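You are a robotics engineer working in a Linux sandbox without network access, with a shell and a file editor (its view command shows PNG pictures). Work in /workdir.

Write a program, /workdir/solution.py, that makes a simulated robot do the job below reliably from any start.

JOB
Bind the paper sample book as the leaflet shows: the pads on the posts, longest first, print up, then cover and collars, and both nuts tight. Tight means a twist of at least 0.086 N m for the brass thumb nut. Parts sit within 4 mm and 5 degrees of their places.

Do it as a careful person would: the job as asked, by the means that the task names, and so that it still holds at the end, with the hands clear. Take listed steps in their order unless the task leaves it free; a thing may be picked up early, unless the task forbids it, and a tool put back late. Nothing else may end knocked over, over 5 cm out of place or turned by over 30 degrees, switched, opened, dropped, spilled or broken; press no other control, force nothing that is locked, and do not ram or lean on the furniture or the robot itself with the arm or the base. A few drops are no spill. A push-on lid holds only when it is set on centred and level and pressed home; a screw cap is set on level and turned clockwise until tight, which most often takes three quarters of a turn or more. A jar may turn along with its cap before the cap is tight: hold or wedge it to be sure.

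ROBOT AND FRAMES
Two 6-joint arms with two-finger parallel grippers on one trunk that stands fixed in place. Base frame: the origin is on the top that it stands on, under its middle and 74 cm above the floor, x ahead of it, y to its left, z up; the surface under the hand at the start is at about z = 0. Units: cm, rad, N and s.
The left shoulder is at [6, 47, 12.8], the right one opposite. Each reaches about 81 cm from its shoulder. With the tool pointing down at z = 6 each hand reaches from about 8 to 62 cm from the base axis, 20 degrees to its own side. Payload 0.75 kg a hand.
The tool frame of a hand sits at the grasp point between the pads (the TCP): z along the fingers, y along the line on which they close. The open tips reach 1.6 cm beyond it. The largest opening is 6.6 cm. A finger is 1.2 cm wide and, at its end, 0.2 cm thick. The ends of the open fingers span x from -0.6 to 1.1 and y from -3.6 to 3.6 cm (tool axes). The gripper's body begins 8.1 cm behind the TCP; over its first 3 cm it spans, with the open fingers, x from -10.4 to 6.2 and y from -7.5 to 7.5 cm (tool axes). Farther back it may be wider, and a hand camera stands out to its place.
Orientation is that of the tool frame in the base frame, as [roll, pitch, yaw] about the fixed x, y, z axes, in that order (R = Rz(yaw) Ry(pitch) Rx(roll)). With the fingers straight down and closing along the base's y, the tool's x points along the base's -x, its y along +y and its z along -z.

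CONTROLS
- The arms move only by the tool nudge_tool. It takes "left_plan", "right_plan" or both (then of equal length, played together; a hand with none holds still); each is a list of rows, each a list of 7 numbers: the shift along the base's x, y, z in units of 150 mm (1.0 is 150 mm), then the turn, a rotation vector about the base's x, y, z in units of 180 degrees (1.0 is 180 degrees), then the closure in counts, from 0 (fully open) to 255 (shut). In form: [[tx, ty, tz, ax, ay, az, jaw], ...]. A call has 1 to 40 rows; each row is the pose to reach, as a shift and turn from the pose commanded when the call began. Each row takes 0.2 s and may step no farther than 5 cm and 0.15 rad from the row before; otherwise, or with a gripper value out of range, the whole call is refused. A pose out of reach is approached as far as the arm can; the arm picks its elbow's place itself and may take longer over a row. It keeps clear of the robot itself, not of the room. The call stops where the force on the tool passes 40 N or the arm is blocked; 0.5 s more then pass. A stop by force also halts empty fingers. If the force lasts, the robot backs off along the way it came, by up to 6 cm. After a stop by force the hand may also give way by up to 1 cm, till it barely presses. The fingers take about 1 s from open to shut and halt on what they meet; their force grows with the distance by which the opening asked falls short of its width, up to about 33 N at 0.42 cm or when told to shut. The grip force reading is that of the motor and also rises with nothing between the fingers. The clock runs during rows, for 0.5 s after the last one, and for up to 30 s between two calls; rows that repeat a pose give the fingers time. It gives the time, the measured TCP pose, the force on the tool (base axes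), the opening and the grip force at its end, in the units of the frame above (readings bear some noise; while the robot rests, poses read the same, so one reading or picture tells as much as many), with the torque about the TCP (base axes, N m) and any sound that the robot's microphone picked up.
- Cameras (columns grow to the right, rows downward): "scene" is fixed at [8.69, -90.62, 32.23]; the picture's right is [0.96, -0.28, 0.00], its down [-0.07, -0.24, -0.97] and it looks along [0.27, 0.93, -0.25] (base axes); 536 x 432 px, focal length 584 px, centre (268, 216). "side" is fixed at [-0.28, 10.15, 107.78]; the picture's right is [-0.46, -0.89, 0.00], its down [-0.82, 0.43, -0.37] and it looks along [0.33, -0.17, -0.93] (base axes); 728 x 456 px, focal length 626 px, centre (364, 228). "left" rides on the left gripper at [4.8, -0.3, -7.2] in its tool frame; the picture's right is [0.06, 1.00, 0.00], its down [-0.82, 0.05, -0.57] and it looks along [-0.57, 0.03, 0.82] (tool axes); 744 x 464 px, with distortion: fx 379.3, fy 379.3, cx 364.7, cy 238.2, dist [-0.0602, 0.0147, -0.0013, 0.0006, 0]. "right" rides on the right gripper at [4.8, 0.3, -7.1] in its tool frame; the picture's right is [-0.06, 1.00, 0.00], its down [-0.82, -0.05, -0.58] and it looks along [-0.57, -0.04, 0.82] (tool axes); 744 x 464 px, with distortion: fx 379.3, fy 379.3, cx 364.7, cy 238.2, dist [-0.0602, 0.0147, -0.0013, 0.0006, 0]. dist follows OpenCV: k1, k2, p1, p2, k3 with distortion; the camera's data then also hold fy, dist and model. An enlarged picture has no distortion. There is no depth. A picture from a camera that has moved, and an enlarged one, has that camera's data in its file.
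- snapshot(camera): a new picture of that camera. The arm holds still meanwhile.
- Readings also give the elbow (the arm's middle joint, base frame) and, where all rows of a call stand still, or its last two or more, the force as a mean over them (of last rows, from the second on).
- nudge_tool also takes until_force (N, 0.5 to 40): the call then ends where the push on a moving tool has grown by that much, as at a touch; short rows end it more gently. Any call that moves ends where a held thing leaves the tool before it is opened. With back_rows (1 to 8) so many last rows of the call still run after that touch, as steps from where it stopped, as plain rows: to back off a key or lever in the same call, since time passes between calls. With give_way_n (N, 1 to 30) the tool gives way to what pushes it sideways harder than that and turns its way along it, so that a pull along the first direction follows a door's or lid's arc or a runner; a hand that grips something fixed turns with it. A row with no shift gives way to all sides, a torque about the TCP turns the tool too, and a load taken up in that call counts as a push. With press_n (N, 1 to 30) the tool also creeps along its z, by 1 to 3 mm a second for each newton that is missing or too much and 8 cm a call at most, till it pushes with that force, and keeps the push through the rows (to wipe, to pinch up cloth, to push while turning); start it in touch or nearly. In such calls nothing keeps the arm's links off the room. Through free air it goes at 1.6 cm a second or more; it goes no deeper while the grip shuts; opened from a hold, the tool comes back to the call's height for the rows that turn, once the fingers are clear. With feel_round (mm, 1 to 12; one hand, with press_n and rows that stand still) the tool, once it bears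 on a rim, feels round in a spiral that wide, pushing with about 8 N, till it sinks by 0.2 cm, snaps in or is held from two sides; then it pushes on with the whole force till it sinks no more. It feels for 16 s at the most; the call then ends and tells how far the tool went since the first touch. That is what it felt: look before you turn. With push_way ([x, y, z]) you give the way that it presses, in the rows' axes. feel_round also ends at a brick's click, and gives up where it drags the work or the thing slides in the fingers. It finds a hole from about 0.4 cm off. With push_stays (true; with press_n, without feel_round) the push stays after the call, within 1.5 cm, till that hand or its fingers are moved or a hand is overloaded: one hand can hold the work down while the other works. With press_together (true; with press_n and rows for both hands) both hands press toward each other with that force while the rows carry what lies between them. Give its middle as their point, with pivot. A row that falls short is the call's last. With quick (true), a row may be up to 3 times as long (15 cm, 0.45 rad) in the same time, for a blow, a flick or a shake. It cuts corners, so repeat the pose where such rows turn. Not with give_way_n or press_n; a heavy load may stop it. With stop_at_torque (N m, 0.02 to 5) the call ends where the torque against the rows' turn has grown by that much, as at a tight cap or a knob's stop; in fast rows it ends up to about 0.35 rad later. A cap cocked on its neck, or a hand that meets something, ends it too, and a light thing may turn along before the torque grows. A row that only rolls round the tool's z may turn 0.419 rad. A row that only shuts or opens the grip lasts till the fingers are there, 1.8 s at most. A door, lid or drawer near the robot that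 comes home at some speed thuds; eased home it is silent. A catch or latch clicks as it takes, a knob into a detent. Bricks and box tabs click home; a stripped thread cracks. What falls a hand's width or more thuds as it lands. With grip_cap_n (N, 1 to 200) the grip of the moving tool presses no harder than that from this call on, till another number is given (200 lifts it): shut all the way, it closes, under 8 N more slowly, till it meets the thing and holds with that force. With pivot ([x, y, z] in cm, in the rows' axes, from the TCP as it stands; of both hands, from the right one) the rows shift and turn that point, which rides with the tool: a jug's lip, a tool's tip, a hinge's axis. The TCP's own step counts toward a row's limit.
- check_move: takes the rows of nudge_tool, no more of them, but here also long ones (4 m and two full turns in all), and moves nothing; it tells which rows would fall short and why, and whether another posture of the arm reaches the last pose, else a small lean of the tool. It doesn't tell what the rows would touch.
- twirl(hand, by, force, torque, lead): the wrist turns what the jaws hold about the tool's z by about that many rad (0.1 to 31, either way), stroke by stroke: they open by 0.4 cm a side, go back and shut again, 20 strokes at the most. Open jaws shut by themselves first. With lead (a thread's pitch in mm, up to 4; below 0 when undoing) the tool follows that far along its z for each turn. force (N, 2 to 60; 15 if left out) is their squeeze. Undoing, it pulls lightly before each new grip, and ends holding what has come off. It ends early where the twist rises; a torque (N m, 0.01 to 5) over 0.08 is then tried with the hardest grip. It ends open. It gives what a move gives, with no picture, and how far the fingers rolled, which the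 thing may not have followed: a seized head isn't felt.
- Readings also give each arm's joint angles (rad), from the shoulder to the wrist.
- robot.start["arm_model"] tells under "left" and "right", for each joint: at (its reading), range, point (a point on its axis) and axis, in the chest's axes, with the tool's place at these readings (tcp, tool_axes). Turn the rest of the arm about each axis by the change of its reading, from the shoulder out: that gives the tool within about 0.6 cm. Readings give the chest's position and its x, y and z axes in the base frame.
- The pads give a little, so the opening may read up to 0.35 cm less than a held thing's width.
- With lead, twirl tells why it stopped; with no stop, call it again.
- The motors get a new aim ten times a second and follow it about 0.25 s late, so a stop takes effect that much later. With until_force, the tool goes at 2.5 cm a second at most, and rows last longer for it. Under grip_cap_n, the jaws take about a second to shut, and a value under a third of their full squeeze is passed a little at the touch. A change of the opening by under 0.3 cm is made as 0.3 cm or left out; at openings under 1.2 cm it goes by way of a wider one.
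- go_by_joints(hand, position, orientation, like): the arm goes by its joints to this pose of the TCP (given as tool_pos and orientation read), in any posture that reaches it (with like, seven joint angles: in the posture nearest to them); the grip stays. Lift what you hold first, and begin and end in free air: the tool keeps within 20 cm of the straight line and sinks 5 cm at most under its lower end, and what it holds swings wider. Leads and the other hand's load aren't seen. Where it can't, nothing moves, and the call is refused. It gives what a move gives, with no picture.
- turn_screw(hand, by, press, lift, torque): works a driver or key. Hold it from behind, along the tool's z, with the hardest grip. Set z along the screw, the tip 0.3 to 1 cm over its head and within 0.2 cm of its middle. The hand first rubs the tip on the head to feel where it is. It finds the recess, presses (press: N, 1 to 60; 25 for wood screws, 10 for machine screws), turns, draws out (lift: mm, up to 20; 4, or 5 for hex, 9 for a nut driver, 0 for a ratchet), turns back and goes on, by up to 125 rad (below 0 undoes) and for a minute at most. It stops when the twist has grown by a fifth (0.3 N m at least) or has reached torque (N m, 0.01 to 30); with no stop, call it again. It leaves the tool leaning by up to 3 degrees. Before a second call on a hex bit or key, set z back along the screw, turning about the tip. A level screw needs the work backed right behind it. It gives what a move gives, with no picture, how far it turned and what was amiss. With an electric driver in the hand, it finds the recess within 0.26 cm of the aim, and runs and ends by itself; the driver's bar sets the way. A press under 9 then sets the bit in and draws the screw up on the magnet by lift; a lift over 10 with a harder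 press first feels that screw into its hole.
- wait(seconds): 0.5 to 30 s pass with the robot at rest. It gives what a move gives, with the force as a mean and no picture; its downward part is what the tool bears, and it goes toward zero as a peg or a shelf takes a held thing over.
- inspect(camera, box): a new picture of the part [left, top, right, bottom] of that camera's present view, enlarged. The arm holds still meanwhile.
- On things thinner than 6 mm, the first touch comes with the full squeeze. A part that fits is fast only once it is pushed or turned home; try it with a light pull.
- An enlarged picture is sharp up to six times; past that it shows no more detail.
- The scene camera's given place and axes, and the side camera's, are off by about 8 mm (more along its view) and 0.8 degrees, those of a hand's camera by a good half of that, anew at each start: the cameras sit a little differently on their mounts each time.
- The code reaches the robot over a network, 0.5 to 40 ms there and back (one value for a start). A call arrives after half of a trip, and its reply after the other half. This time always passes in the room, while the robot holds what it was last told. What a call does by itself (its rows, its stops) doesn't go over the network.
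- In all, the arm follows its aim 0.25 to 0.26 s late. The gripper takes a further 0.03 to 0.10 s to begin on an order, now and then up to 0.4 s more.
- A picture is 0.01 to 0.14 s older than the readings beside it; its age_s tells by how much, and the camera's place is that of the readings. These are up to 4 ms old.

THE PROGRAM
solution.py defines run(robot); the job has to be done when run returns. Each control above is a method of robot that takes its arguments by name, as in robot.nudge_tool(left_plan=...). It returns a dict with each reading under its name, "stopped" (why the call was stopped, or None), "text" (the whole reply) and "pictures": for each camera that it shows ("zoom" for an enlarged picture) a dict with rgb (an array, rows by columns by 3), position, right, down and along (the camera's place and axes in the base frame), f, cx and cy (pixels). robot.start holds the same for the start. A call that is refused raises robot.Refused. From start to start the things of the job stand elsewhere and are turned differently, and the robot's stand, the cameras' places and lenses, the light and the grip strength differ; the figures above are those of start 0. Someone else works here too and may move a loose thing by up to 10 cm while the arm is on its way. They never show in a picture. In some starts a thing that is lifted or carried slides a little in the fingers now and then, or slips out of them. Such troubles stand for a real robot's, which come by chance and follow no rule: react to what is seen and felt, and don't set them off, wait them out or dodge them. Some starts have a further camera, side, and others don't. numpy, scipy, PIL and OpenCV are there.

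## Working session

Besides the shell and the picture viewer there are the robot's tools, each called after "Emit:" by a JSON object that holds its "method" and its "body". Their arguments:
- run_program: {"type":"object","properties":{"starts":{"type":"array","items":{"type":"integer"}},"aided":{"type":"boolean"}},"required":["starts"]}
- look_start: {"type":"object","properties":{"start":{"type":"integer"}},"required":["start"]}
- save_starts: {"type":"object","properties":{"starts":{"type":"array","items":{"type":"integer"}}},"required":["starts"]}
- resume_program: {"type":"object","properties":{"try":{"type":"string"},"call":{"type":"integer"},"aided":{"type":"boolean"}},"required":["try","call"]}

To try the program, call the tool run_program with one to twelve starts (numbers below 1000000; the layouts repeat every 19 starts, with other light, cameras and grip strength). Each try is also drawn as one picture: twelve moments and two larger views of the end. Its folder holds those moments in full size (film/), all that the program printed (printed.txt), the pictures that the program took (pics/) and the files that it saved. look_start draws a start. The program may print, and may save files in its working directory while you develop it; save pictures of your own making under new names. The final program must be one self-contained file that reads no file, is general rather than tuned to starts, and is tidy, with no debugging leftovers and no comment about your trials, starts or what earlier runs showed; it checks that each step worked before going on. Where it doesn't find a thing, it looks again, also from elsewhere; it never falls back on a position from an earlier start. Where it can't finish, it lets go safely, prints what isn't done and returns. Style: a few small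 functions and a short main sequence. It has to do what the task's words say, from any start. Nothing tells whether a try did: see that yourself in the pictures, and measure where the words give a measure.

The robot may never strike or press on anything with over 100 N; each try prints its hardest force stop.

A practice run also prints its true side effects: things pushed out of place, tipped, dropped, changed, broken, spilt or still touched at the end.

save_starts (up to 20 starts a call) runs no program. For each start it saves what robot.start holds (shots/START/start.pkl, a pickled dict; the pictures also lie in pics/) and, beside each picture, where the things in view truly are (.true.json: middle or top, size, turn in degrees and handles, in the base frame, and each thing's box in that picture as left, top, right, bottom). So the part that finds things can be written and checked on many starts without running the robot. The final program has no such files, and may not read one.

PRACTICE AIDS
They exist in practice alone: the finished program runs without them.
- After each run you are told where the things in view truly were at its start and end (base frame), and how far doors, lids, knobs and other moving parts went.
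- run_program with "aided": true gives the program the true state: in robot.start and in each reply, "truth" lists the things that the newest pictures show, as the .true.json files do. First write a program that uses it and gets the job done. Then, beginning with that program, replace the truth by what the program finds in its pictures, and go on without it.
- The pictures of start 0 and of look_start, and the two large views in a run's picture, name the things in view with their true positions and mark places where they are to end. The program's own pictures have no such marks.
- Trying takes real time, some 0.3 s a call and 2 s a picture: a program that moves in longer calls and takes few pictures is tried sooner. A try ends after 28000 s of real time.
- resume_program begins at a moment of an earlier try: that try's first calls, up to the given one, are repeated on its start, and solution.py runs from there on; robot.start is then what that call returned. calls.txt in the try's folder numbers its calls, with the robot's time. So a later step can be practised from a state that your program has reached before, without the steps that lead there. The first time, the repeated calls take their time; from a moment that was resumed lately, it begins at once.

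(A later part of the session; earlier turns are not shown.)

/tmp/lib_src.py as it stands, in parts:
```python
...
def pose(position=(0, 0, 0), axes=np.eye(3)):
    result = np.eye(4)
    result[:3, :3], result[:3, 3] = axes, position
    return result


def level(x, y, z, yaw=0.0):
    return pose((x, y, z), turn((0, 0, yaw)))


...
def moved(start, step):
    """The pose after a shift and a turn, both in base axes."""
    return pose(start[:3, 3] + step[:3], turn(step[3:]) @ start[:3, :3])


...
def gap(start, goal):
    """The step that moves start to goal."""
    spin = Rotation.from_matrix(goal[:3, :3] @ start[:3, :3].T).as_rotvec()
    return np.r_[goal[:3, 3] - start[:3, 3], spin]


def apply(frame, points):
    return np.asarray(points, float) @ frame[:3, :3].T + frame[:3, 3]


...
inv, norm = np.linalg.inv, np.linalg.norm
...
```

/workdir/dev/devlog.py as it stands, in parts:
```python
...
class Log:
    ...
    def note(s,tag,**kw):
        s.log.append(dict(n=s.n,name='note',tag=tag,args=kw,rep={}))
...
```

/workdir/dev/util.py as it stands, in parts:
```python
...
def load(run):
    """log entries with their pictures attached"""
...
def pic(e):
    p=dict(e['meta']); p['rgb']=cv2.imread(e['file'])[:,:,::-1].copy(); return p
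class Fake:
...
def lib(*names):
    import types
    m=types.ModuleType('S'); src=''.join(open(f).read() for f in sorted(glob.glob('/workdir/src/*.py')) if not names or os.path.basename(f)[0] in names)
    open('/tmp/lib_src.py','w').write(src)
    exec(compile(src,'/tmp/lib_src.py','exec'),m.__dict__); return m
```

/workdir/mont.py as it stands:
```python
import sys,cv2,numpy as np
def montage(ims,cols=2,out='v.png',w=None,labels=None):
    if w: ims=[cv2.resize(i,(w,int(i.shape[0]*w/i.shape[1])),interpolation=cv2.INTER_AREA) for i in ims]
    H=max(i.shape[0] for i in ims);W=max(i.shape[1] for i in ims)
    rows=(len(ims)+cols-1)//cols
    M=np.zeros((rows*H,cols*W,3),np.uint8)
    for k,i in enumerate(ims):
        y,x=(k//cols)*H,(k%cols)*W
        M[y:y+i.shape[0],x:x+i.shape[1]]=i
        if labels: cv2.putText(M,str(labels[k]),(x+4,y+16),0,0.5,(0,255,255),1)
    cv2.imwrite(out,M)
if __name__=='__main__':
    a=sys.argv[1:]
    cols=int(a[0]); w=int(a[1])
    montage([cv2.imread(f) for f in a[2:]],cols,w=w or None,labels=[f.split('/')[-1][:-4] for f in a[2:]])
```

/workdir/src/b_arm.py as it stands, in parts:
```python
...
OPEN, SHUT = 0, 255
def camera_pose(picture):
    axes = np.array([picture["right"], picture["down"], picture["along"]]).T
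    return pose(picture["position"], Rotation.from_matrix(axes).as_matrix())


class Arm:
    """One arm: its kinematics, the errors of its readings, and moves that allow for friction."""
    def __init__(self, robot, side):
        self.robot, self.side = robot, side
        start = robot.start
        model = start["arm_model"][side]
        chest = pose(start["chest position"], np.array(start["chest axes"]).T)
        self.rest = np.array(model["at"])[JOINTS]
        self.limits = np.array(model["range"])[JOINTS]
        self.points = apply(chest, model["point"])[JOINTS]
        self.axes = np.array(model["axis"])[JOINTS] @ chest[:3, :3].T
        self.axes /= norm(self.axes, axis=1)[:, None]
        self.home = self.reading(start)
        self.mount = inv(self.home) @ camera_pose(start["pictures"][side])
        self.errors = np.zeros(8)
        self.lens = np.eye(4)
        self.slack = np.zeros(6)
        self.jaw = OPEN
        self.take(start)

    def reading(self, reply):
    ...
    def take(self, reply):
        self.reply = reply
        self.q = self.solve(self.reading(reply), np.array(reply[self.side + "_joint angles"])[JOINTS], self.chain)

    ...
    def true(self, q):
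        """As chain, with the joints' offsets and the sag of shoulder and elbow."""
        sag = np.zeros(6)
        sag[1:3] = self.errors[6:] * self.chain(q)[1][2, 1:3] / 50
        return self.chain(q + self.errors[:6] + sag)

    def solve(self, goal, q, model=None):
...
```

```bash
cd /workdir; cat > an8.py <<'EOF'
import sys;sys.path.insert(0,'dev')
from util import *
M=np.array([[1,0,1/3],[-1,-1,1/3],[0,1,1/3]],np.float32)
for run in sorted(glob.glob('runs/00[89]_*')):
    L,P=load(run)
    for side in ('left','right'):
        o=[];fg=[]
        for e in P:
            if e['cam']!=side: continue
            im=cv2.blur(pic(e)['rgb'].astype(np.float32),(5,5))
            t=(np.log(im+1)@M)[::4,::4].reshape(-1,3)
            c=np.array([.13,-.17])
            for w in (.15,.1,.07,.07):
                s=(np.linalg.norm(t[:,:2]-c,axis=1)<w)&(t[:,2]>4.3);c=np.median(t[s,:2],0)
            o.append([*c,np.median(t[s,2]),s.mean()])
            if e['kind']!='zoom': fg.append(np.median(im[300:340,80:140].reshape(-1,3),0))
        o=np.array(o);print(run[-7:],side,np.median(o,0).round(2),o.std(0).round(3),o[:,2].min().round(2),np.median(fg,0),np.std(fg,0).round(1))
EOF
python3 an8.py
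```

```text
_start0 left [ 0.13 -0.15  4.88  0.37] [0.002 0.004 0.075 0.07 ] 4.81 [38.16 42.48 54.  ] [3.2 3.2 3.4]
_start0 right [ 0.05 -0.11  4.86  0.31] [0.002 0.005 0.07  0.231] 4.74 [34.92 42.4  55.96] [2.4 2.8 3.4]
_start2 left [ 0.17 -0.24  4.86  0.37] [0.025 0.034 0.072 0.166] 4.76 [35.28 40.25 51.86] [3.1 3.1 3. ]
_start2 right [ 0.17 -0.23  4.95  0.37] [0.038 0.048 0.07  0.066] 4.84 [49.16 51.6  61.22] [2.  1.9 2. ]
start20 left [ 0.06 -0.11  4.96  0.32] [0.003 0.006 0.076 0.132] 4.84 [83.94 84.6  85.52] [11.9 14.3 14.7]
start20 right [ 0.06 -0.13  5.02  0.39] [0.002 0.003 0.048 0.213] 4.96 [43.48 50.52 62.72] [2.9 3.3 3.8]
start22 left [ 0.09 -0.16  5.12  0.36] [0.002 0.003 0.042 0.156] 5.04 [42.92 50.76 63.8 ] [6.4 6.3 5.7]
start22 right [ 0.11 -0.17  5.09  0.39] [0.001 0.003 0.063 0.219] 4.98 [50.32 54.36 63.8 ] [5.6 5.8 6.3]
start23 left [ 0.12 -0.2   5.12  0.39] [0.002 0.003 0.043 0.073] 5.02 [47.68 51.8  61.28] [3.9 3.9 4.1]
start23 right [ 0.13 -0.19  5.04  0.4 ] [0.002 0.004 0.055 0.22 ] 4.93 [38.08 42.   52.92] [3.  2.9 3. ]
start25 left [ 0.08 -0.17  4.93  0.38] [0.002 0.004 0.064 0.123] 4.83 [41.12 47.39 58.64] [2.6 2.2 1.9]
start25 right [ 0.1  -0.16  4.98  0.41] [0.002 0.005 0.07  0.191] 4.82 [45.43 49.5  59.94] [2.9 3.3 3.3]
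start26 left [ 0.08 -0.1   4.74  0.34] [0.002 0.006 0.041 0.07 ] 4.68 [26.28 34.24 49.32] [2.  2.1 2.5]
start26 right [ 0.1  -0.12  4.86  0.39] [0.004 0.006 0.058 0.176] 4.8 [31.   38.9  52.56] [3.1 3.  3.4]
start27 left [ 0.1  -0.2   5.07  0.38] [0.002 0.005 0.053 0.065] 4.99 [46.1  51.72 61.52] [2.3 2.5 2.7]
start27 right [ 0.11 -0.2   4.98  0.38] [0.003 0.005 0.054 0.168] 4.88 [46.44 50.   58.52] [2.9 2.9 3.1]
start32 left [ 0.12 -0.14  4.94  0.39] [0.002 0.006 0.061 0.144] 4.83 [36.88 44.1  58.26] [3.4 3.1 3. ]
start32 right [ 0.08 -0.12  4.76  0.41] [0.003 0.007 0.053 0.224] 4.67 [32.86 38.6  51.08] [2.6 2.6 3. ]
start33 left [ 0.16 -0.2   4.89  0.31] [0.002 0.004 0.059 0.105] 4.8 [40.46 43.14 52.58] [1.5 1.7 2. ]
start33 right [ 0.11 -0.16  4.97  0.34] [0.003 0.007 0.045 0.118] 4.85 [35.96 43.24 58.34] [3.1 2.9 2.9]
start35 left [ 0.1  -0.15  4.93  0.39] [0.003 0.006 0.062 0.17 ] 4.82 [32.04 38.28 51.28] [3.8 3.2 2.8]
start35 right [ 0.13 -0.16  4.99  0.34] [0.001 0.003 0.055 0.057] 4.86 [35.56 40.2  51.64] [2.5 3.1 3.7]
start37 left [ 0.14 -0.19  4.87  0.41] [0.002 0.005 0.059 0.193] 4.8 [37.2  42.92 55.76] [4.5 4.1 3.6]
start37 right [ 0.1  -0.18  4.83  0.37] [0.003 0.007 0.07  0.171] 4.7 [50.56 54.5  60.  ] [5.7 4.6 4.1]
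```

```bash
cd /workdir; python3 -c "
import sys;sys.path.insert(0,'dev')
from util import *
ims=[]
L,P=load('runs/008_start2')
ims+=[cv2.imread(e['file']) for e in P if e['kind']=='left'][2::3][:6]
L,P=load('runs/009_start20')
ims+=[cv2.imread(e['file']) for e in P if e['kind']=='left'][1::5][:3]
montage(ims,3,w=500)
"
```

```text
(no output)
```

View /workdir/v.png

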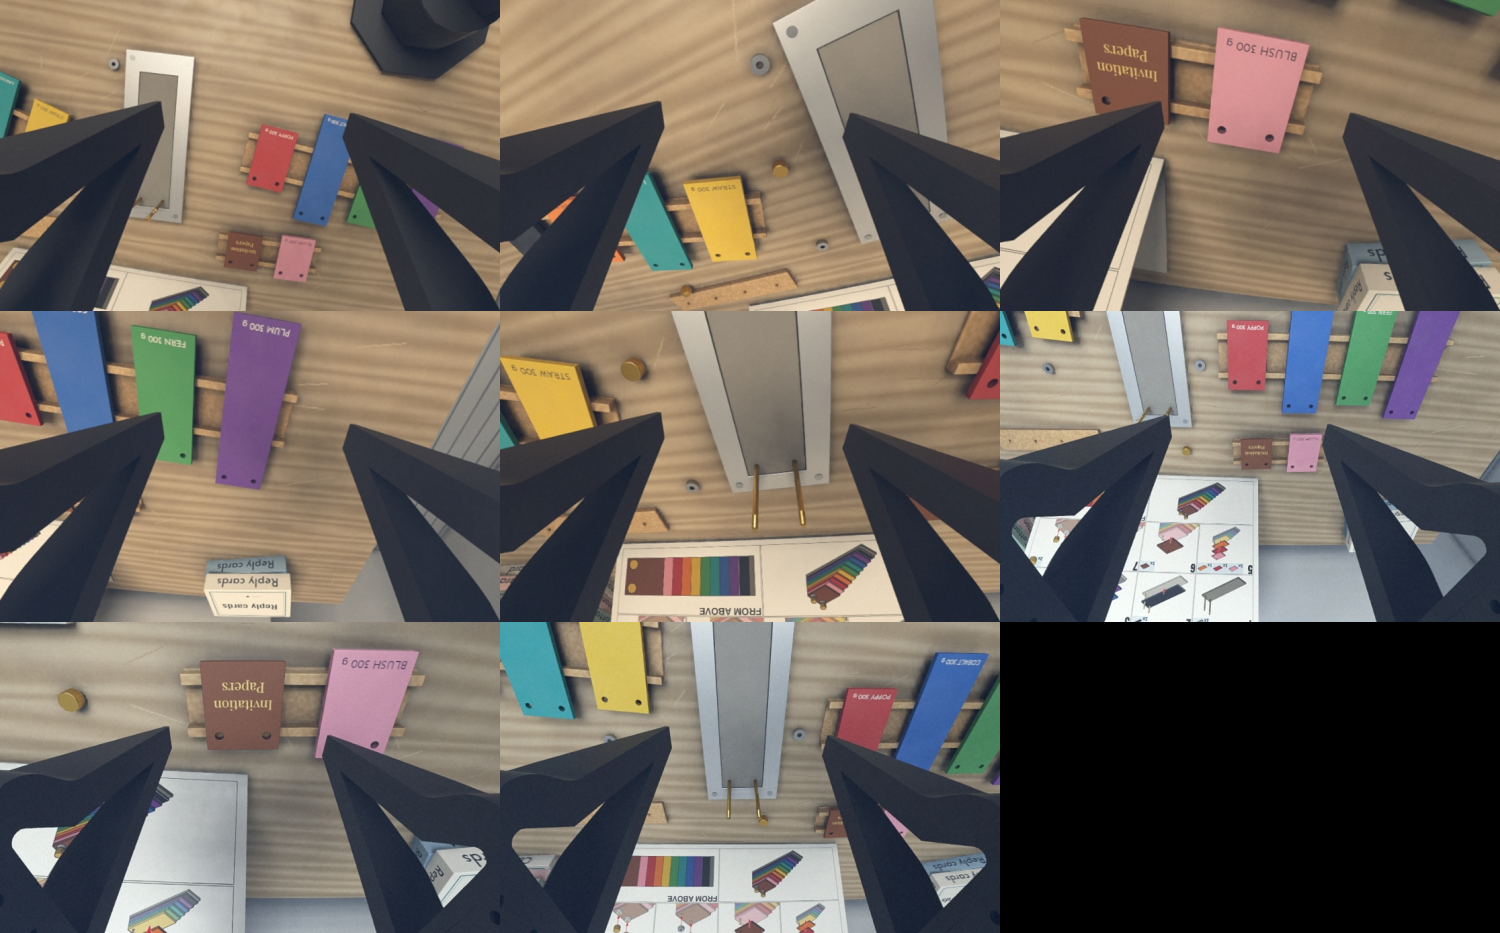

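```bash
cd /workdir; cat > src/c_view.py <<'EOF'

# ---------------------------------------------------------------- pictures

TONES = np.array([[1, 0, 1 / 3], [-1, -1, 1 / 3], [0, 1, 1 / 3]], np.float32)


def tones(rgb):
    """Red against green, blue against green, and brightness, all as logarithms."""
    return np.log(np.float32(rgb) + 1) @ TONES


def like(colour, spread=(0.1, 0.1, 0.25)):
    """A test, from 0 to 1, of how near tones are to a colour."""
    return lambda tone: np.exp(-0.5 * (((tone - np.float32(colour)) / np.float32(spread)) ** 2).sum(-1))


def brass(tone):
    return np.clip((-tone[..., 1] - 0.05) / 0.25, 0, 1) * np.clip((0.4 - tone[..., 0]) / 0.15, 0, 1)


def steel(tone):
    return np.clip((tone[..., 1] - tone[..., 0] - 0.08) / 0.2, 0, 1) * np.clip((tone[..., 2] + 0.6) / 0.2, 0, 1)


def dark(tone):
    return np.clip((-tone[..., 2] - 0.3) / 0.35, 0, 1)


class View:
    """A picture of a hand's camera without distortion, with tones taken against the table's."""

    def __init__(self, arm, picture):
        self.arm, self.rgb = arm, picture["rgb"]
        self.f, self.centre = picture["f"], np.array([picture["cx"], picture["cy"]]) - 0.5
        self.matrix = np.array([[self.f, 0, self.centre[0]], [0, self.f, self.centre[1]], [0, 0, 1]])
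        if "dist" in picture:
            self.rgb = cv2.undistort(self.rgb, self.matrix, np.array(picture["dist"]))
        self.size = np.array(self.rgb.shape[1::-1])
        self.q = arm.solve(camera_pose(picture) @ inv(arm.mount), arm.q, arm.chain)
        self.opening = arm.opening
        self.place()

    def place(self):
        """Set the camera where the arm's present calibration puts it."""
        self.tool = self.arm.true(self.q)[0]
        self.camera = self.tool @ self.arm.lens @ self.arm.mount
        self.hidden = np.zeros(self.size[::-1], np.uint8)
        for side in (-1, 1):
            wedge = np.array([(1.0, 0, 1.75), (-0.4, -0.1, 1.75), (-1.4, -0.1, -5.5), (-1.4, 12, -5.5),
                              (2.2, 12, -2.0), (1.0, 0.3, 1.75)]) + (0, self.opening / 2, 0)
            corners = self.pixels(apply(self.tool, wedge * (1, side, 1)))
            cv2.fillPoly(self.hidden, [np.int32(corners)], 1)

    def pixels(self, points):
        local = apply(inv(self.camera), points)
        return local[..., :2] / np.maximum(local[..., 2:], 0.1) * self.f + self.centre

    def ground(self, pixels, height):
        """Where the rays through pixels meet a level plane."""
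        flat = (np.asarray(pixels, float) - self.centre) / self.f
        rays = np.concatenate([flat, np.ones_like(flat[..., :1])], -1) @ self.camera[:3, :3].T
        return self.camera[:3, 3] + rays * (height - self.camera[2, 3]) / np.minimum(rays[..., 2:], -0.01)

    def shows(self, pixels, margin=2, fingers=True):
        inside = ((pixels >= margin) & (pixels < self.size - 1 - margin)).all(-1)
        column, row = np.int32(np.clip(pixels, 0, self.size - 1)).T
        return inside & ~(fingers & (self.hidden[row, column].T > 0))

    def sample(self, pixels):
        grid = np.float32(pixels).reshape(len(pixels), -1, 2)
        colours = cv2.remap(np.float32(self.rgb), grid, None, cv2.INTER_LINEAR, borderMode=cv2.BORDER_REPLICATE)
        return colours.reshape(*pixels.shape[:-1], 3)

    def tone(self, rgb=None):
        return tones(cv2.GaussianBlur(self.rgb, (3, 3), 0) if rgb is None else rgb) - self.arm.table

    def edges(self, points, tangents, inside, reach):
        """Search across an outline for the places where a colour ends."""
        pixels = self.pixels(points)
        along = self.pixels(points + 0.01 * tangents) - pixels
        along /= norm(along, axis=1)[:, None]
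        across = along[:, ::-1] * (-1, 1)
        steps = np.arange(-reach - 2, reach + 2.1, 0.5)
        grid = pixels[:, None] + steps[:, None] * across[:, None]
        colours = self.sample(grid[:, :, None] + np.array([-1, 0, 1])[:, None] * along[:, None, None]).mean(2)
        member = inside(self.tone(colours))
        slope = cv2.GaussianBlur(norm(colours[:, 5:-3] - colours[:, 3:-5], axis=2), (5, 1), 1.0)
        score = np.sqrt(slope) * np.maximum(member[:, :-8] - member[:, 8:], 0)
        rows, best = np.arange(len(points))[:, None], score.argmax(1)[:, None]
        near = np.clip(best + np.arange(-3, 4), 0, slope.shape[1] - 1)
        weights = np.maximum(slope[rows, near] - 0.6 * slope[rows, near].max(1)[:, None], 0) + 1e-6
        offsets = (weights * steps[4:-4][near]).sum(1) / weights.sum(1)
        return pixels + offsets[:, None] * across, across, score.max(1) > 0.5


def line(start, end, count):
    """Outline points with their tangents. Seen from the camera, the inside is on the left."""
    start, end = np.array(start, float), np.array(end, float)
    points = start + (np.arange(count)[:, None] + 0.5) / count * (end - start)
    return np.stack([points, np.tile((end - start) / norm(end - start), (count, 1))], 1)


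def arc(centre, radius, first, last, count):
    angles = first + (np.arange(count) + 0.5) / count * (last - first)
    out = np.c_[np.cos(angles), np.sin(angles), 0 * angles]
    return np.stack([centre + radius * out, np.cross((0, 0, np.sign(last - first)), out)], 1)


def rectangle(back, front, half, long=24, short=12):
    corners = [(back, -half, 0), (front, -half, 0), (front, half, 0), (back, half, 0), (back, -half, 0)]
    return np.vstack([line(a, b, n) for a, b, n in zip(corners, corners[1:], (long, short) * 2)])


class Fit:
    """The pose at which a thing's outlines lie on a picture's edges.

    parts(eye) lists outlines and the colour test of their inside, for a camera at eye in the
    thing's frame. spread is the doubt in the guess, shifts then turns, in base axes.
    """

    def __init__(self, view, parts, guess, spread, reach=(10, 6, 3, 2), fingers=True):
        self.view, self.pose = view, guess
        prior = np.diag(np.array(spread, float) ** -2)
        for width in reach:
            found = []
            for outline, inside in parts(apply(inv(self.pose), view.camera[:3, 3])):
                points, tangents = apply(self.pose, outline[:, 0]), outline[:, 1] @ self.pose[:3, :3].T
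                shown = view.shows(view.pixels(points), 3, fingers)
                found.append((outline[:, 0], shown, *view.edges(points, tangents, inside, width)))
            local, shown, pixels, across, sharp = (np.concatenate(column) for column in zip(*found))
            for scale in width * np.array([0.7, 0.5, 0.3, 0.25]):
                points = apply(self.pose, local)
                miss = ((view.pixels(points) - pixels) * across).sum(1)
                slopes = np.stack([((view.pixels(points + 1e-3 * axis) - pixels) * across).sum(1) - miss
                                   for axis in np.eye(3)], 1) * 1e3
                slopes = np.hstack([slopes, np.cross(points - self.pose[:3, 3], slopes)])
                weighted = slopes.T * (shown & sharp) / (1 + (miss / scale) ** 2) ** 2
                self.information = weighted @ slopes
                pull = weighted @ miss + prior @ gap(guess, self.pose)
                self.pose = moved(self.pose, -np.linalg.solve(self.information + prior, pull))
        self.points, self.miss = local, miss
        self.shown, self.hits = shown, shown & sharp & (abs(miss) < 1.2 * max(1, view.f / 800))
        self.share = self.hits.sum() / max(shown.sum(), 1)

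EOF
cat > src/d_things.py <<'EOF'

# ---------------------------------------------------------------- the things of the job

# name: length, thickness and tone, in the leaflet's order
SHEETS = {"black pad": (20.0, 0.6, (-0.20, 0.31, -0.64)), "purple pad": (18.5, 0.6, (0.11, 0.68, -0.4)),
          "blue pad": (17.0, 0.6, (-0.51, 0.63, -0.28)), "teal pad": (15.5, 0.6, (-0.86, 0.19, -0.11)),
          "green pad": (14.0, 0.6, (-0.62, -0.19, -0.31)), "yellow pad": (12.5, 0.6, (0.05, -0.60, 0.13)),
          "orange pad": (11.0, 0.6, (0.37, -0.30, -0.01)), "red pad": (9.5, 0.6, (0.68, 0.23, -0.24)),
          "pink pad": (8.0, 0.6, (0.20, 0.24, 0.27)), "cover": (6.5, 0.5, (0.3, 0.1, -0.4))}
HALF_WIDTH, HOLE_END, HOLE_RADIUS, POST_Y = 2.8, 1.08, 0.34, 1.8
BOARD_TOP, POST_HEIGHT, POST_RADIUS = 0.8, 7.5, 0.245
PLATE = (-22.0, 3.38, 4.93)
REST_TOP = 1.4


def finger_parts(opening):
    half = opening / 2
    corners = np.array([(-0.42, half, 0.8), (-0.29, half, 1.6), (0.77, half, 1.6), (0.77, half + 0.2, 1.6),
                        (0.88, half + 2.3, 0.96)])
    sides = (corners[::-1], corners * (1, -1, 1))
    return lambda eye: [(line(side[k], side[k + 1], 12), dark) for side in sides for k in range(4)
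                        if norm(side[k] - side[k + 1]) > 0.5]


def sheet_parts(name, inside):
    rim = rectangle(HOLE_END - SHEETS[name][0], HOLE_END, HALF_WIDTH)
    holes = [arc((0, side * POST_Y, 0), HOLE_RADIUS, 2 * np.pi, 0, 12) for side in (-1, 1)]
    return lambda eye: [(np.vstack([rim, *holes]), inside)]


def post_outline(eye, y, lowest):
    """The two sides and the far rim of the tip of a post, from a height over the board upwards."""
    away = np.arctan2(y - eye[1], -eye[0])
    foot, top = np.array([0, y, lowest]), np.array([0, y, POST_HEIGHT - 0.12])
    left = POST_RADIUS * np.array([-np.sin(away), np.cos(away), 0])
    return np.vstack([line(foot - left, top - left, 14), line(top + left, foot + left, 14),
                      arc((0, y, POST_HEIGHT), POST_RADIUS - 0.05, away - 1.1, away + 1.1, 8)])


def board_parts(eye):
    return [(rectangle(*PLATE), steel)] + [(post_outline(eye, y, 0.8), brass) for y in (-POST_Y, POST_Y)]

EOF
python3 - <<'EOF'
s=open('/workdir/src/b_arm.py').read()
s=s.replace("        self.jaw = OPEN\n","        self.jaw = OPEN\n        self.table = None\n")
s=s.replace("        self.reply = reply\n","        self.reply, self.opening = reply, reply[self.side + \"_opening\"]\n")
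open('/workdir/src/b_arm.py','w').write(s)
EOF
cat >> dev/util.py <<'EOF'
def views(S,run,side,kinds=None):
    L,P=load(run); a=S.Arm(Fake(L),side); out=[]
    for e in P:
        if e['cam']!=side or (kinds and e['note'].get('what') not in kinds): continue
        a.take(e['read']); v=S.View(a,pic(e)); v.e=e; v.note=e['note']; out.append(v)
    sv=[v for v in out if v.note.get('what')=='survey']
    if sv: a.table=np.median(np.concatenate([S.tones(v.rgb[5:150:3,::3]).reshape(-1,3) for v in sv]),0)
    return L,a,out
def draw(S,v,fits,k=1,mask=True):
    im=cv2.resize(v.rgb[...,::-1],None,fx=k,fy=k,interpolation=cv2.INTER_CUBIC)
    if mask:
        c,_=cv2.findContours(cv2.resize(v.hidden,None,fx=k,fy=k),cv2.RETR_LIST,cv2.CHAIN_APPROX_NONE);cv2.drawContours(im,c,-1,(255,0,0),1)
    for f in fits:
        for p,h,s in zip(v.pixels(S.apply(f.pose,f.points)),f.hits,f.shown):
            if s: cv2.circle(im,tuple(np.int32(((p+.5)*k-.5)*16)),20,(0,255,0) if h else (0,0,255),-1,cv2.LINE_AA,4)
    return im
EOF
cat > an9.py <<'EOF'
import sys;sys.path.insert(0,'dev')
from util import *
S=lib();ims=[];R=[]
for run in sorted(glob.glob('runs/00[89]_*')):
    for side in ('left','right'):
        L,a,V=views(S,run,side,['survey'])
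        fs=[]
        for v in V:
            f=S.Fit(v,S.finger_parts(v.opening),v.tool,[.5]*3+[.008]*3,reach=(40,25,10,5,3,2),fingers=False)
            fs.append(f)
        g=[S.gap(np.eye(4),S.inv(f.view.tool)@f.pose) for f in fs]
        print(run[-7:],side,[round(f.share,2) for f in fs],np.median(g,0)[:3],np.degrees(np.median(g,0)[3:]).round(2),np.ptp(g,axis=0)[:3].round(2),np.median(abs(f.miss)).round(2));R.append(np.median(g,0))
        a.lens=S.inv(fs[0].pose)@V[0].tool;V[0].place();fs[0].pose=V[0].tool
        ims.append(draw(S,V[0],[fs[0]]))
print(np.mean(R,0),np.std(R,0))
montage(ims[::4],3,w=600)
EOF
python3 an9.py
```

```text
_start0 left [np.float64(0.71), np.float64(0.68), np.float64(0.65)] [-0.337  0.407  0.587] [-0.18 -0.    0.14] [0. 0. 0.] 0.18
_start0 right [np.float64(0.64), np.float64(0.65), np.float64(0.58)] [ 0.36  -0.116 -0.144] [ 0.08 -0.    0.  ] [0.76 0.47 1.34] 0.58
_start2 left [np.float64(0.65), np.float64(0.71), np.float64(0.67)] [ 0.515  0.316 -0.496] [-0.19  0.04  0.13] [0. 0. 0.] 0.18
_start2 right [np.float64(0.68), np.float64(0.67), np.float64(0.51)] [-0.014  0.169 -0.157] [ 0.18 -0.01 -0.27] [0.75 0.46 1.31] 0.99
start20 left [np.float64(0.67), np.float64(0.68), np.float64(0.67)] [-0.28   0.207  1.155] [ 0.   -0.   -0.12] [0.   0.   0.01] 0.15
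start20 right [np.float64(0.67), np.float64(0.67), np.float64(0.71)] [ 0.04  -0.282 -0.809] [ 0.09  0.04 -0.04] [0. 0. 0.] 0.13
start22 left [np.float64(0.49), np.float64(0.65), np.float64(0.65)] [0.3   0.221 0.756] [ 0.05  0.02 -0.12] [0.14 0.08 0.15] 0.16
start22 right [np.float64(0.54), np.float64(0.68), np.float64(0.67)] [-0.385  0.624  0.22 ] [ 0.31 -0.01 -0.51] [0.12 0.03 0.  ] 0.12
start23 left [np.float64(0.65), np.float64(0.67), np.float64(0.67)] [-0.491  0.164  0.341] [-0.2  -0.    0.22] [0.   0.   0.02] 0.13
start23 right [np.float64(0.71), np.float64(0.69), np.float64(0.65)] [ 0.15  -0.51  -0.144] [ 0.19  0.02 -0.11] [0. 0. 0.] 0.17
start25 left [np.float64(0.65), np.float64(0.67), np.float64(0.64)] [-0.072  0.107 -0.039] [-0.1  0.   0.1] [0.06 0.02 0.01] 0.14
start25 right [np.float64(0.67), np.float64(0.65), np.float64(0.67)] [0.29  0.309 0.03 ] [ 0.05  0.04 -0.05] [0. 0. 0.] 0.09
start26 left [np.float64(0.5), np.float64(0.68), np.float64(0.65)] [0.461 0.211 0.064] [-0.26  0.03  0.32] [0.08 0.03 0.  ] 0.12
start26 right [np.float64(0.56), np.float64(0.67), np.float64(0.67)] [ 0.401  0.054 -0.518] [-0.15  0.06  0.29] [0.05 0.01 0.  ] 0.12
start27 left [np.float64(0.67), np.float64(0.65), np.float64(0.67)] [-0.223  0.104  0.254] [-0.15  0.01  0.16] [0.   0.   0.01] 0.13
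start27 right [np.float64(0.75), np.float64(0.67), np.float64(0.68)] [0.169 0.089 0.212] [-0.12  0.02  0.2 ] [0. 0. 0.] 0.05
start32 left [np.float64(0.68), np.float64(0.67), np.float64(0.53)] [0.045 0.095 0.425] [ 0.24  0.03 -0.49] [0.02 0.01 0.1 ] 0.36
start32 right [np.float64(0.64), np.float64(0.65), np.float64(0.65)] [-0.558  0.008  0.588] [-0.1  -0.01  0.16] [0. 0. 0.] 0.13
start33 left [np.float64(0.64), np.float64(0.67), np.float64(0.64)] [-0.569 -0.026  0.314] [ 0.04 -0.01 -0.18] [0. 0. 0.] 0.18
start33 right [np.float64(0.68), np.float64(0.65), np.float64(0.49)] [ 0.24  -0.377  0.015] [0.08 0.02 0.06] [0.81 0.47 1.59] 0.73
start35 left [np.float64(0.68), np.float64(0.65), np.float64(0.65)] [ 0.29  -0.459 -0.219] [0.01 0.04 0.03] [0. 0. 0.] 0.12
start35 right [np.float64(0.65), np.float64(0.65), np.float64(0.51)] [ 0.657 -0.014 -0.676] [ 0.04  0.06 -0.02] [0.12 0.04 0.  ] 0.75
start37 left [np.float64(0.68), np.float64(0.67), np.float64(0.67)] [-0.077  0.111  0.086] [-0.07  0.02  0.02] [0.   0.   0.01] 0.08
start37 right [np.float64(0.65), np.float64(0.68), np.float64(0.67)] [0.16  0.183 0.52 ] [-0.07  0.02  0.1 ] [0.02 0.01 0.01] 0.11
[ 0.045  0.067  0.098 -0.     0.     0.   ] [0.343 0.261 0.454 0.003 0.    0.004]
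```

View /workdir/v.png

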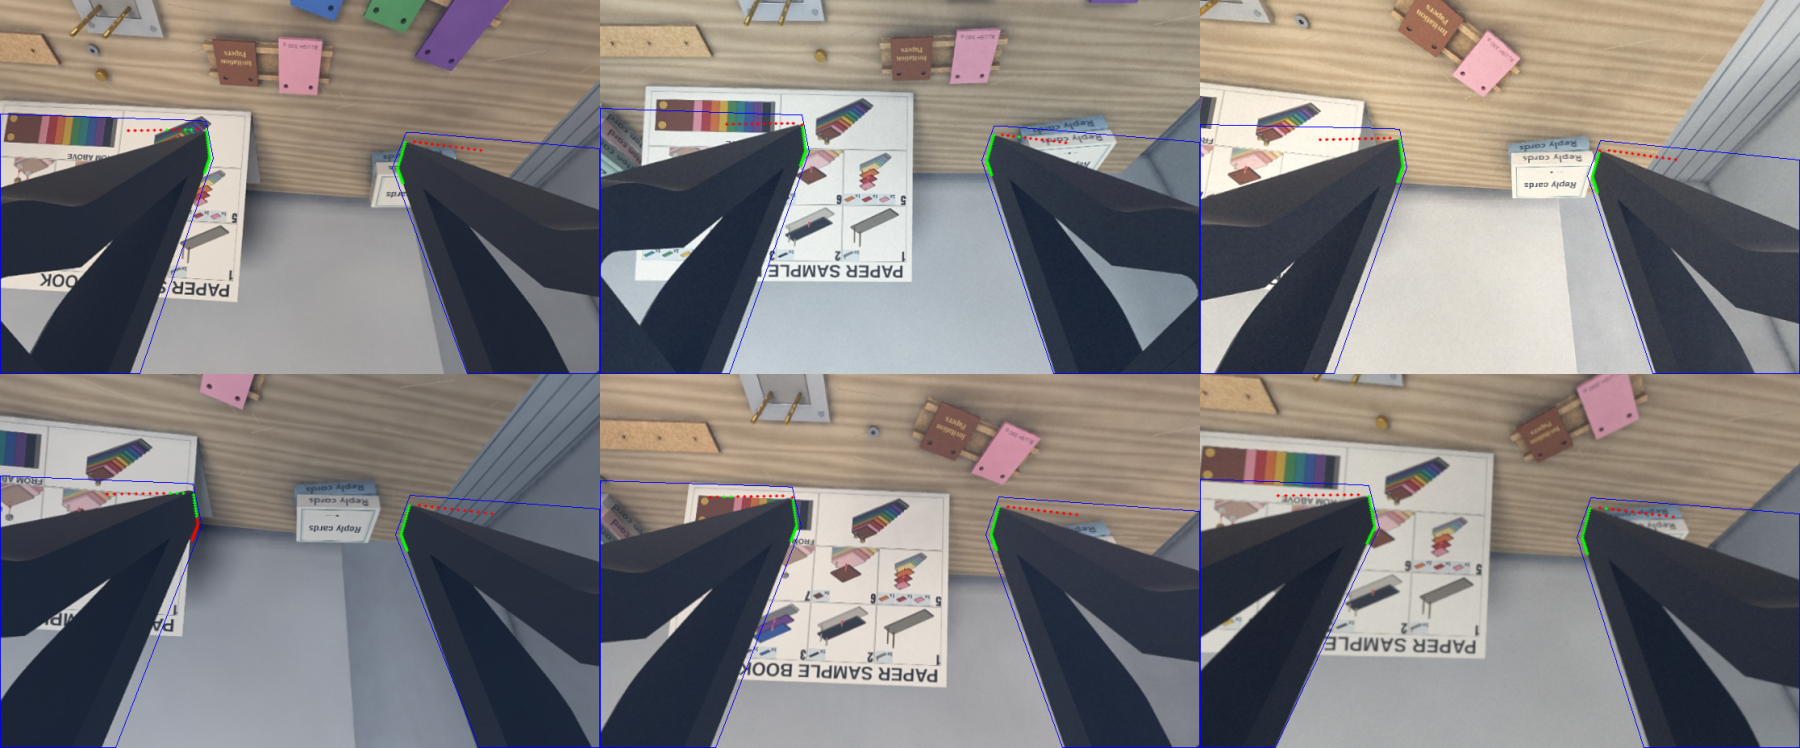

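```bash
cd /workdir; python3 - <<'EOF'
s=open('src/d_things.py').read()
a=s.index('def finger_parts');b=s.index('def sheet_parts')
s=s[:a]+'''def finger_parts(opening):
    corners = np.array([(-0.47, 0, 0.5), (-0.3, 0, 1.6), (0.77, 0, 1.6), (0.96, 0.68, 0.4)]) + (0, opening / 2, 0)
    sides = (corners[::-1], corners * (1, -1, 1))
    outline = np.vstack([line(side[k], side[k + 1], 16)[2:-2] for side in sides for k in range(3)])
    return lambda eye: [(outline, dark)]


'''+s[b:]
open('src/d_things.py','w').write(s)
s=open('src/c_view.py').read()
a=s.index('            wedge =');b=s.index('            corners = self.pixels')
s=s[:a]+'''            wedge = np.array([(0.9, -0.1, 1.65), (-0.35, -0.1, 1.65), (-1.6, -0.1, -6), (-1.6, 12, -6),
                              (2.0, 3.8, -4.2)]) + (0, self.opening / 2, 0)
'''+s[b:]
open('src/c_view.py','w').write(s)
EOF
python3 an9.py | cut -c1-150 | sed 's/np.float64//g' | tail -9
```

```text
start32 left [(0.67), (1.0), (0.97)] [0.039 0.094 0.42 ] [ 0.29  0.   -0.65] [0.2  0.21 0.63] 0.08
start32 right [(1.0), (1.0), (0.62)] [-0.561  0.009  0.582] [-0.11  0.01  0.15] [0.1  0.03 0.  ] 0.64
start33 left [(1.0), (1.0), (1.0)] [-0.571 -0.025  0.309] [ 0.06  0.05 -0.11] [0.   0.   0.01] 0.14
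start33 right [(0.97), (1.0), (0.51)] [ 0.238 -0.374  0.009] [ 0.09 -0.04  0.08] [0.67 0.48 1.61] 0.82
start35 left [(0.99), (1.0), (0.93)] [ 0.285 -0.456 -0.223] [0.05 0.01 0.11] [0. 0. 0.] 0.11
start35 right [(1.0), (1.0), (0.94)] [ 0.653 -0.014 -0.676] [ 0.05  0.03 -0.06] [0.   0.   0.01] 0.09
start37 left [(1.0), (1.0), (1.0)] [-0.077  0.11   0.082] [-0.07  0.07  0.07] [0. 0. 0.] 0.05
start37 right [(0.96), (0.99), (0.99)] [0.163 0.18  0.518] [-0.11 -0.07  0.04] [0. 0. 0.] 0.14
[ 0.044  0.066  0.095 -0.     0.    -0.   ] [0.343 0.26  0.452 0.003 0.001 0.005]
```

View /workdir/v.png

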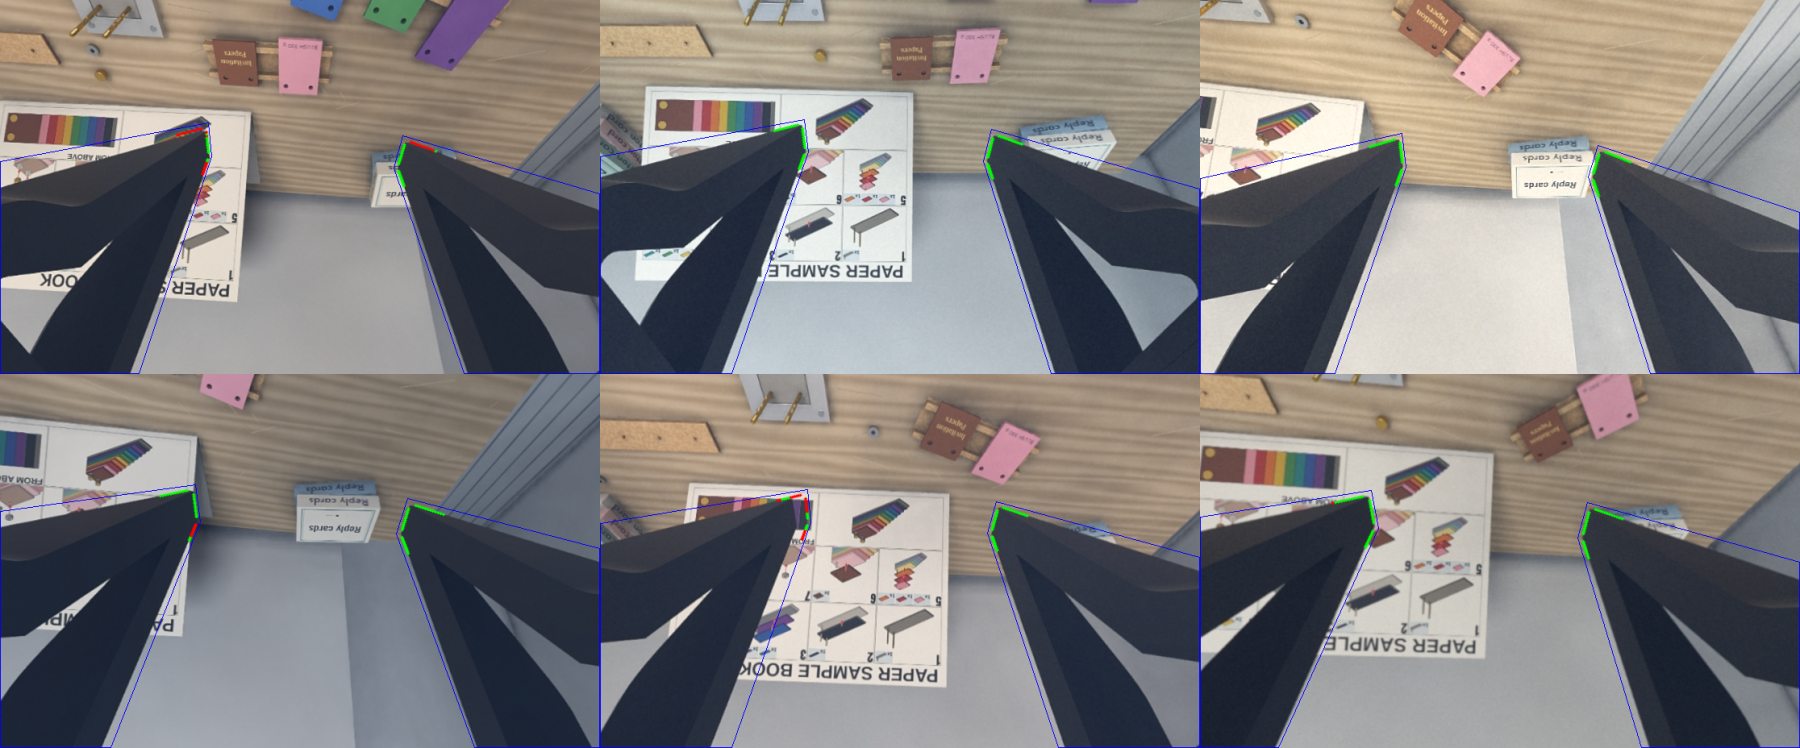

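```bash
cd /workdir; cat >> src/d_things.py <<'EOF'

def calibrate_lens(arm, views):
    """Learn how the camera sits on its mount from the fingertips' outline."""
    arm.table = np.median(np.vstack([tones(view.rgb[5:150:3, ::3]).reshape(-1, 3) for view in views]), 0)
    fits = [Fit(view, finger_parts(view.opening), view.tool, [0.5] * 3 + [0.008] * 3, (40, 25, 10, 5, 3, 2), False)
            for view in views]
    best = max(fits, key=lambda fit: fit.share)
    arm.lens = inv(best.pose) @ best.view.tool @ arm.lens
    for view in views:
        view.place()
    return best.share > 0.85


def blobs(mask, smallest):
    mask = cv2.morphologyEx(np.uint8(mask), cv2.MORPH_OPEN, np.ones((3, 3), np.uint8))
    outlines = cv2.findContours(mask, cv2.RETR_EXTERNAL, cv2.CHAIN_APPROX_NONE)[0]
    return [outline[:, 0] for outline in outlines if cv2.contourArea(outline) >= smallest]


def box(points, yaw):
    """The level frame, length and width of the least box round points, facing roughly along yaw."""
    middle, (length, width), angle = cv2.minAreaRect(np.float32(points[:, :2]))
    angle = np.radians(angle)
    if width > length:
        length, width, angle = width, length, angle + np.pi / 2
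    return level(*middle, points[0, 2], angle + np.pi * (np.cos(angle - yaw) < 0)), length, width

EOF
cat > an10.py <<'EOF'
import sys;sys.path.insert(0,'dev')
from util import *
S=lib();ims=[];C={};OBS={}
for run in sorted(glob.glob('runs/00[89]_*')):
    for side in ('left','right'):
        L,a,V=views(S,run,side)
        S.calibrate_lens(a,[v for v in V if v.note['what']=='survey'])
        truth=L[-1]['args']['truth'];obs=[]
        for k,v in enumerate(V):
            if v.e['kind']=='zoom':continue
            v.place();tone=v.tone();fits=[]
            for name,(l,th,col) in S.SHEETS.items():
                t=[t for t in truth if name.split()[0] in t['name']][0]
                for b in S.blobs((S.like(col,(.1,.1,.3))(tone)>.2)&(v.hidden==0),200):
                    F,ll,w=S.box(v.ground(b,1.4+th),np.radians(t['yaw']+90))
                    if abs(ll-l)>1.5 or abs(w-5.7)>.9 or np.linalg.norm(F[:2,3]-t['centre'][:2])>6: continue
                    m=np.zeros(tone.shape[:2],np.uint8);cv2.fillPoly(m,[b],1);c=np.median(tone[m>0],0)
                    f=S.Fit(v,S.sheet_parts(name,S.like(c,(.08,.08,.15))),F@S.pose((l/2-1.08,0,0)),[2,2,2,.06,.06,.1])
                    fits.append(f);C.setdefault(name,[]).append([*c,f.share,np.median(abs(f.miss))])
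                    if f.share>.7 and f.shown.mean()>.85: obs.append(dict(name=name,q=v.q,rel=S.inv(v.camera)@f.pose,pose=f.pose,info=f.information,z=1.4+th,what=v.note['what'],k=k,truth=t))
            for b in S.blobs((S.steel(tone)>.5)&(v.hidden==0),1000):
                F,ll,w=S.box(v.ground(b,.8),0)
                if abs(ll-25.4)>2.5 or abs(w-10)>1.3: continue
                f=S.Fit(v,S.board_parts,F@S.pose((9.3,0,0)),[2,2,2,.06,.06,.1],(16,12,8,5,3,2));fits.append(f);C.setdefault('board',[]).append([0,0,0,f.share,np.median(abs(f.miss))])
                if f.share>.6: obs.append(dict(name='board',q=v.q,rel=S.inv(v.camera)@f.pose,pose=f.pose,info=f.information,z=.8,what=v.note['what'],k=k))
            if fits and np.random.rand()<.03: ims.append(draw(S,v,fits))
        OBS[run,side]=(obs,a.lens)
for n,c in C.items(): c=np.array(c);print(n,len(c),np.median(c,0).round(2),c.std(0).round(2),c[:,:3].min(0).round(2),c[:,:3].max(0).round(2))
pickle.dump(OBS,open('obs.pkl','wb'))
montage(ims[:4],2)
EOF
python3 an10.py
```

```text
pink pad 95 [0.22 0.24 0.19 0.95 0.14] [0.03 0.01 0.07 0.04 0.13] [ 0.13  0.21 -0.01] [0.24 0.26 0.38]
cover 103 [ 0.25  0.01 -0.41  0.89  0.2 ] [0.01 0.03 0.1  0.09 0.17] [ 0.2  -0.05 -0.73] [ 0.28  0.12 -0.25]
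blue pad 39 [-0.51  0.6  -0.22  0.93  0.16] [0.01 0.02 0.04 0.11 0.13] [-0.53  0.55 -0.3 ] [-0.5   0.62 -0.14]
green pad 46 [-0.62 -0.22 -0.23  0.93  0.2 ] [0.01 0.01 0.06 0.03 0.06] [-0.63 -0.23 -0.33] [-0.58 -0.19 -0.07]
red pad 58 [ 0.67  0.2  -0.24  0.92  0.18] [0.01 0.01 0.06 0.05 0.1 ] [ 0.64  0.18 -0.37] [ 0.69  0.23 -0.13]
purple pad 25 [ 0.2   0.7  -0.22  0.96  0.18] [0.01 0.01 0.08 0.04 0.04] [ 0.18  0.66 -0.38] [ 0.23  0.72 -0.08]
board 32 [0.   0.   0.   0.81 0.63] [0.   0.   0.   0.22 0.42] [0. 0. 0.] [0. 0. 0.]
yellow pad 50 [ 0.06 -0.59  0.07  0.93  0.18] [0.01 0.02 0.09 0.13 0.2 ] [ 0.04 -0.63 -0.29] [ 0.07 -0.53  0.19]
orange pad 51 [ 0.38 -0.29 -0.09  0.92  0.19] [0.03 0.02 0.07 0.04 0.04] [ 0.26 -0.32 -0.25] [ 0.41 -0.23  0.04]
black pad 22 [-0.2   0.31 -0.68  0.95  0.14] [0.02 0.01 0.06 0.07 0.1 ] [-0.22  0.29 -0.82] [-0.16  0.35 -0.57]
teal pad 48 [-0.87  0.18 -0.19  0.94  0.17] [0.01 0.01 0.07 0.09 0.16] [-0.9   0.17 -0.33] [-0.83  0.21 -0.01]
```

View /workdir/v.png

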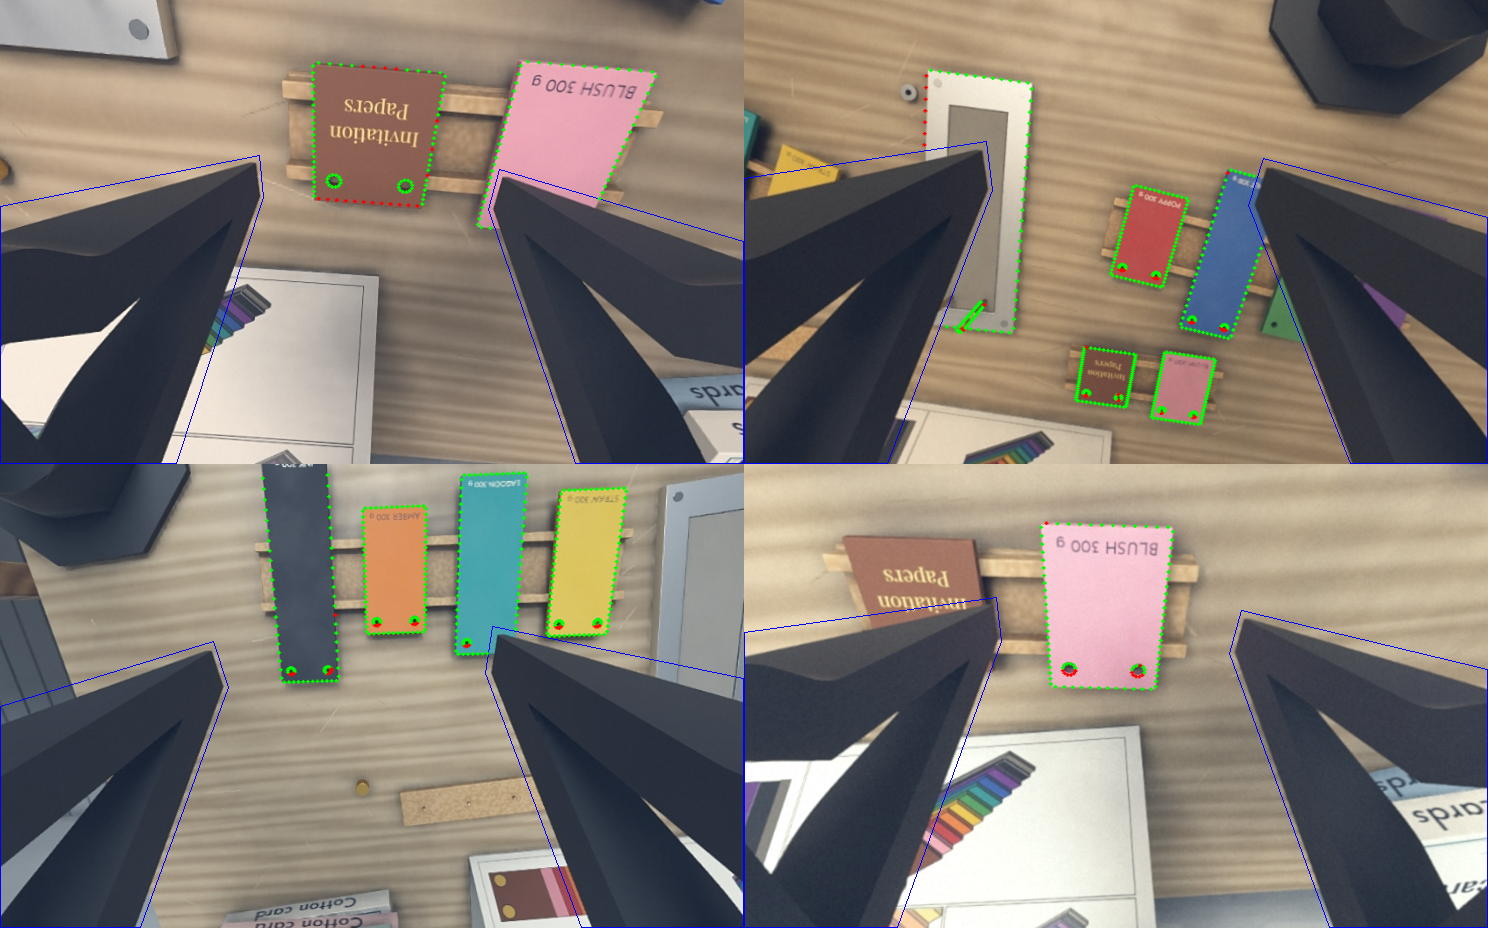

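```bash
cd /workdir; cat > an11.py <<'EOF'
import sys;sys.path.insert(0,'dev')
from util import *
S=lib();OBS=pickle.load(open('obs.pkl','rb'));R={}
for (run,side),(obs,lens) in OBS.items():
    L,a,V=views(S,run,side);a.lens=lens
    for o in obs:
        if o['what']!='pad' or o['name']=='board' or o['name'].split()[0] not in V[o['k']].note['truth']['name'] or S.SHEETS[o['name']][0]>13: continue
        v=V[o['k']];v.place();l=S.SHEETS[o['name']][0]
        c=np.median(v.tone(v.sample(v.pixels(S.apply(o['pose'],[[(-1.5+x/10,y/10,0) for x in range(5)] for y in range(-20,20)])))).reshape(-1,3),0);ins=S.like(c,(.08,.08,.12))
        f=S.Fit(v,lambda e:[(S.rectangle(1.08-l,1.08,2.8),ins)],o['pose'],[2,2,2,.06,.06,.1],(5,3,2))
        H=[]
        for sg in (-1,1):
            ol=S.arc((-.1,sg*1.8,0),.32,2*np.pi,0,24)
            px,n,ok=v.edges(S.apply(f.pose,ol[:,0]),ol[:,1]@f.pose[:3,:3].T,ins,3)
            T=S.inv(f.pose)@v.camera;r=np.c_[(px-v.centre)/v.f,np.ones(24)]@T[:3,:3].T;p=(T[:3,3]-r*T[2,3]/r[:,2:])[ok,:2]
            x=S.least_squares(lambda x:np.linalg.norm(p-x[:2],axis=1)-x[2],[-.1,sg*1.8,.32],loss='cauchy',f_scale=.02).x;H.append([1.08-x[0],x[1]*sg,x[2]])
        R.setdefault(o['name'],[]).append(np.r_[np.ravel(H),f.share])
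for n,r in R.items(): print(n,len(r),np.median(r,0),np.std(r,0))
EOF
python3 an11.py
```

```text
cover 12 [1.189 1.786 0.329 1.189 1.793 0.329 0.944] [0.007 0.006 0.003 0.007 0.008 0.003 0.031]
red pad 12 [1.165 1.794 0.315 1.161 1.802 0.316 0.979] [0.005 0.004 0.004 0.004 0.004 0.004 0.051]
pink pad 12 [1.175 1.803 0.316 1.176 1.801 0.317 0.993] [0.01  0.004 0.006 0.01  0.004 0.004 0.015]
orange pad 11 [1.163 1.797 0.314 1.163 1.798 0.316 0.944] [0.005 0.007 0.005 0.004 0.005 0.007 0.067]
yellow pad 10 [1.175 1.801 0.312 1.168 1.801 0.314 0.889] [0.008 0.005 0.006 0.007 0.004 0.008 0.11 ]
```

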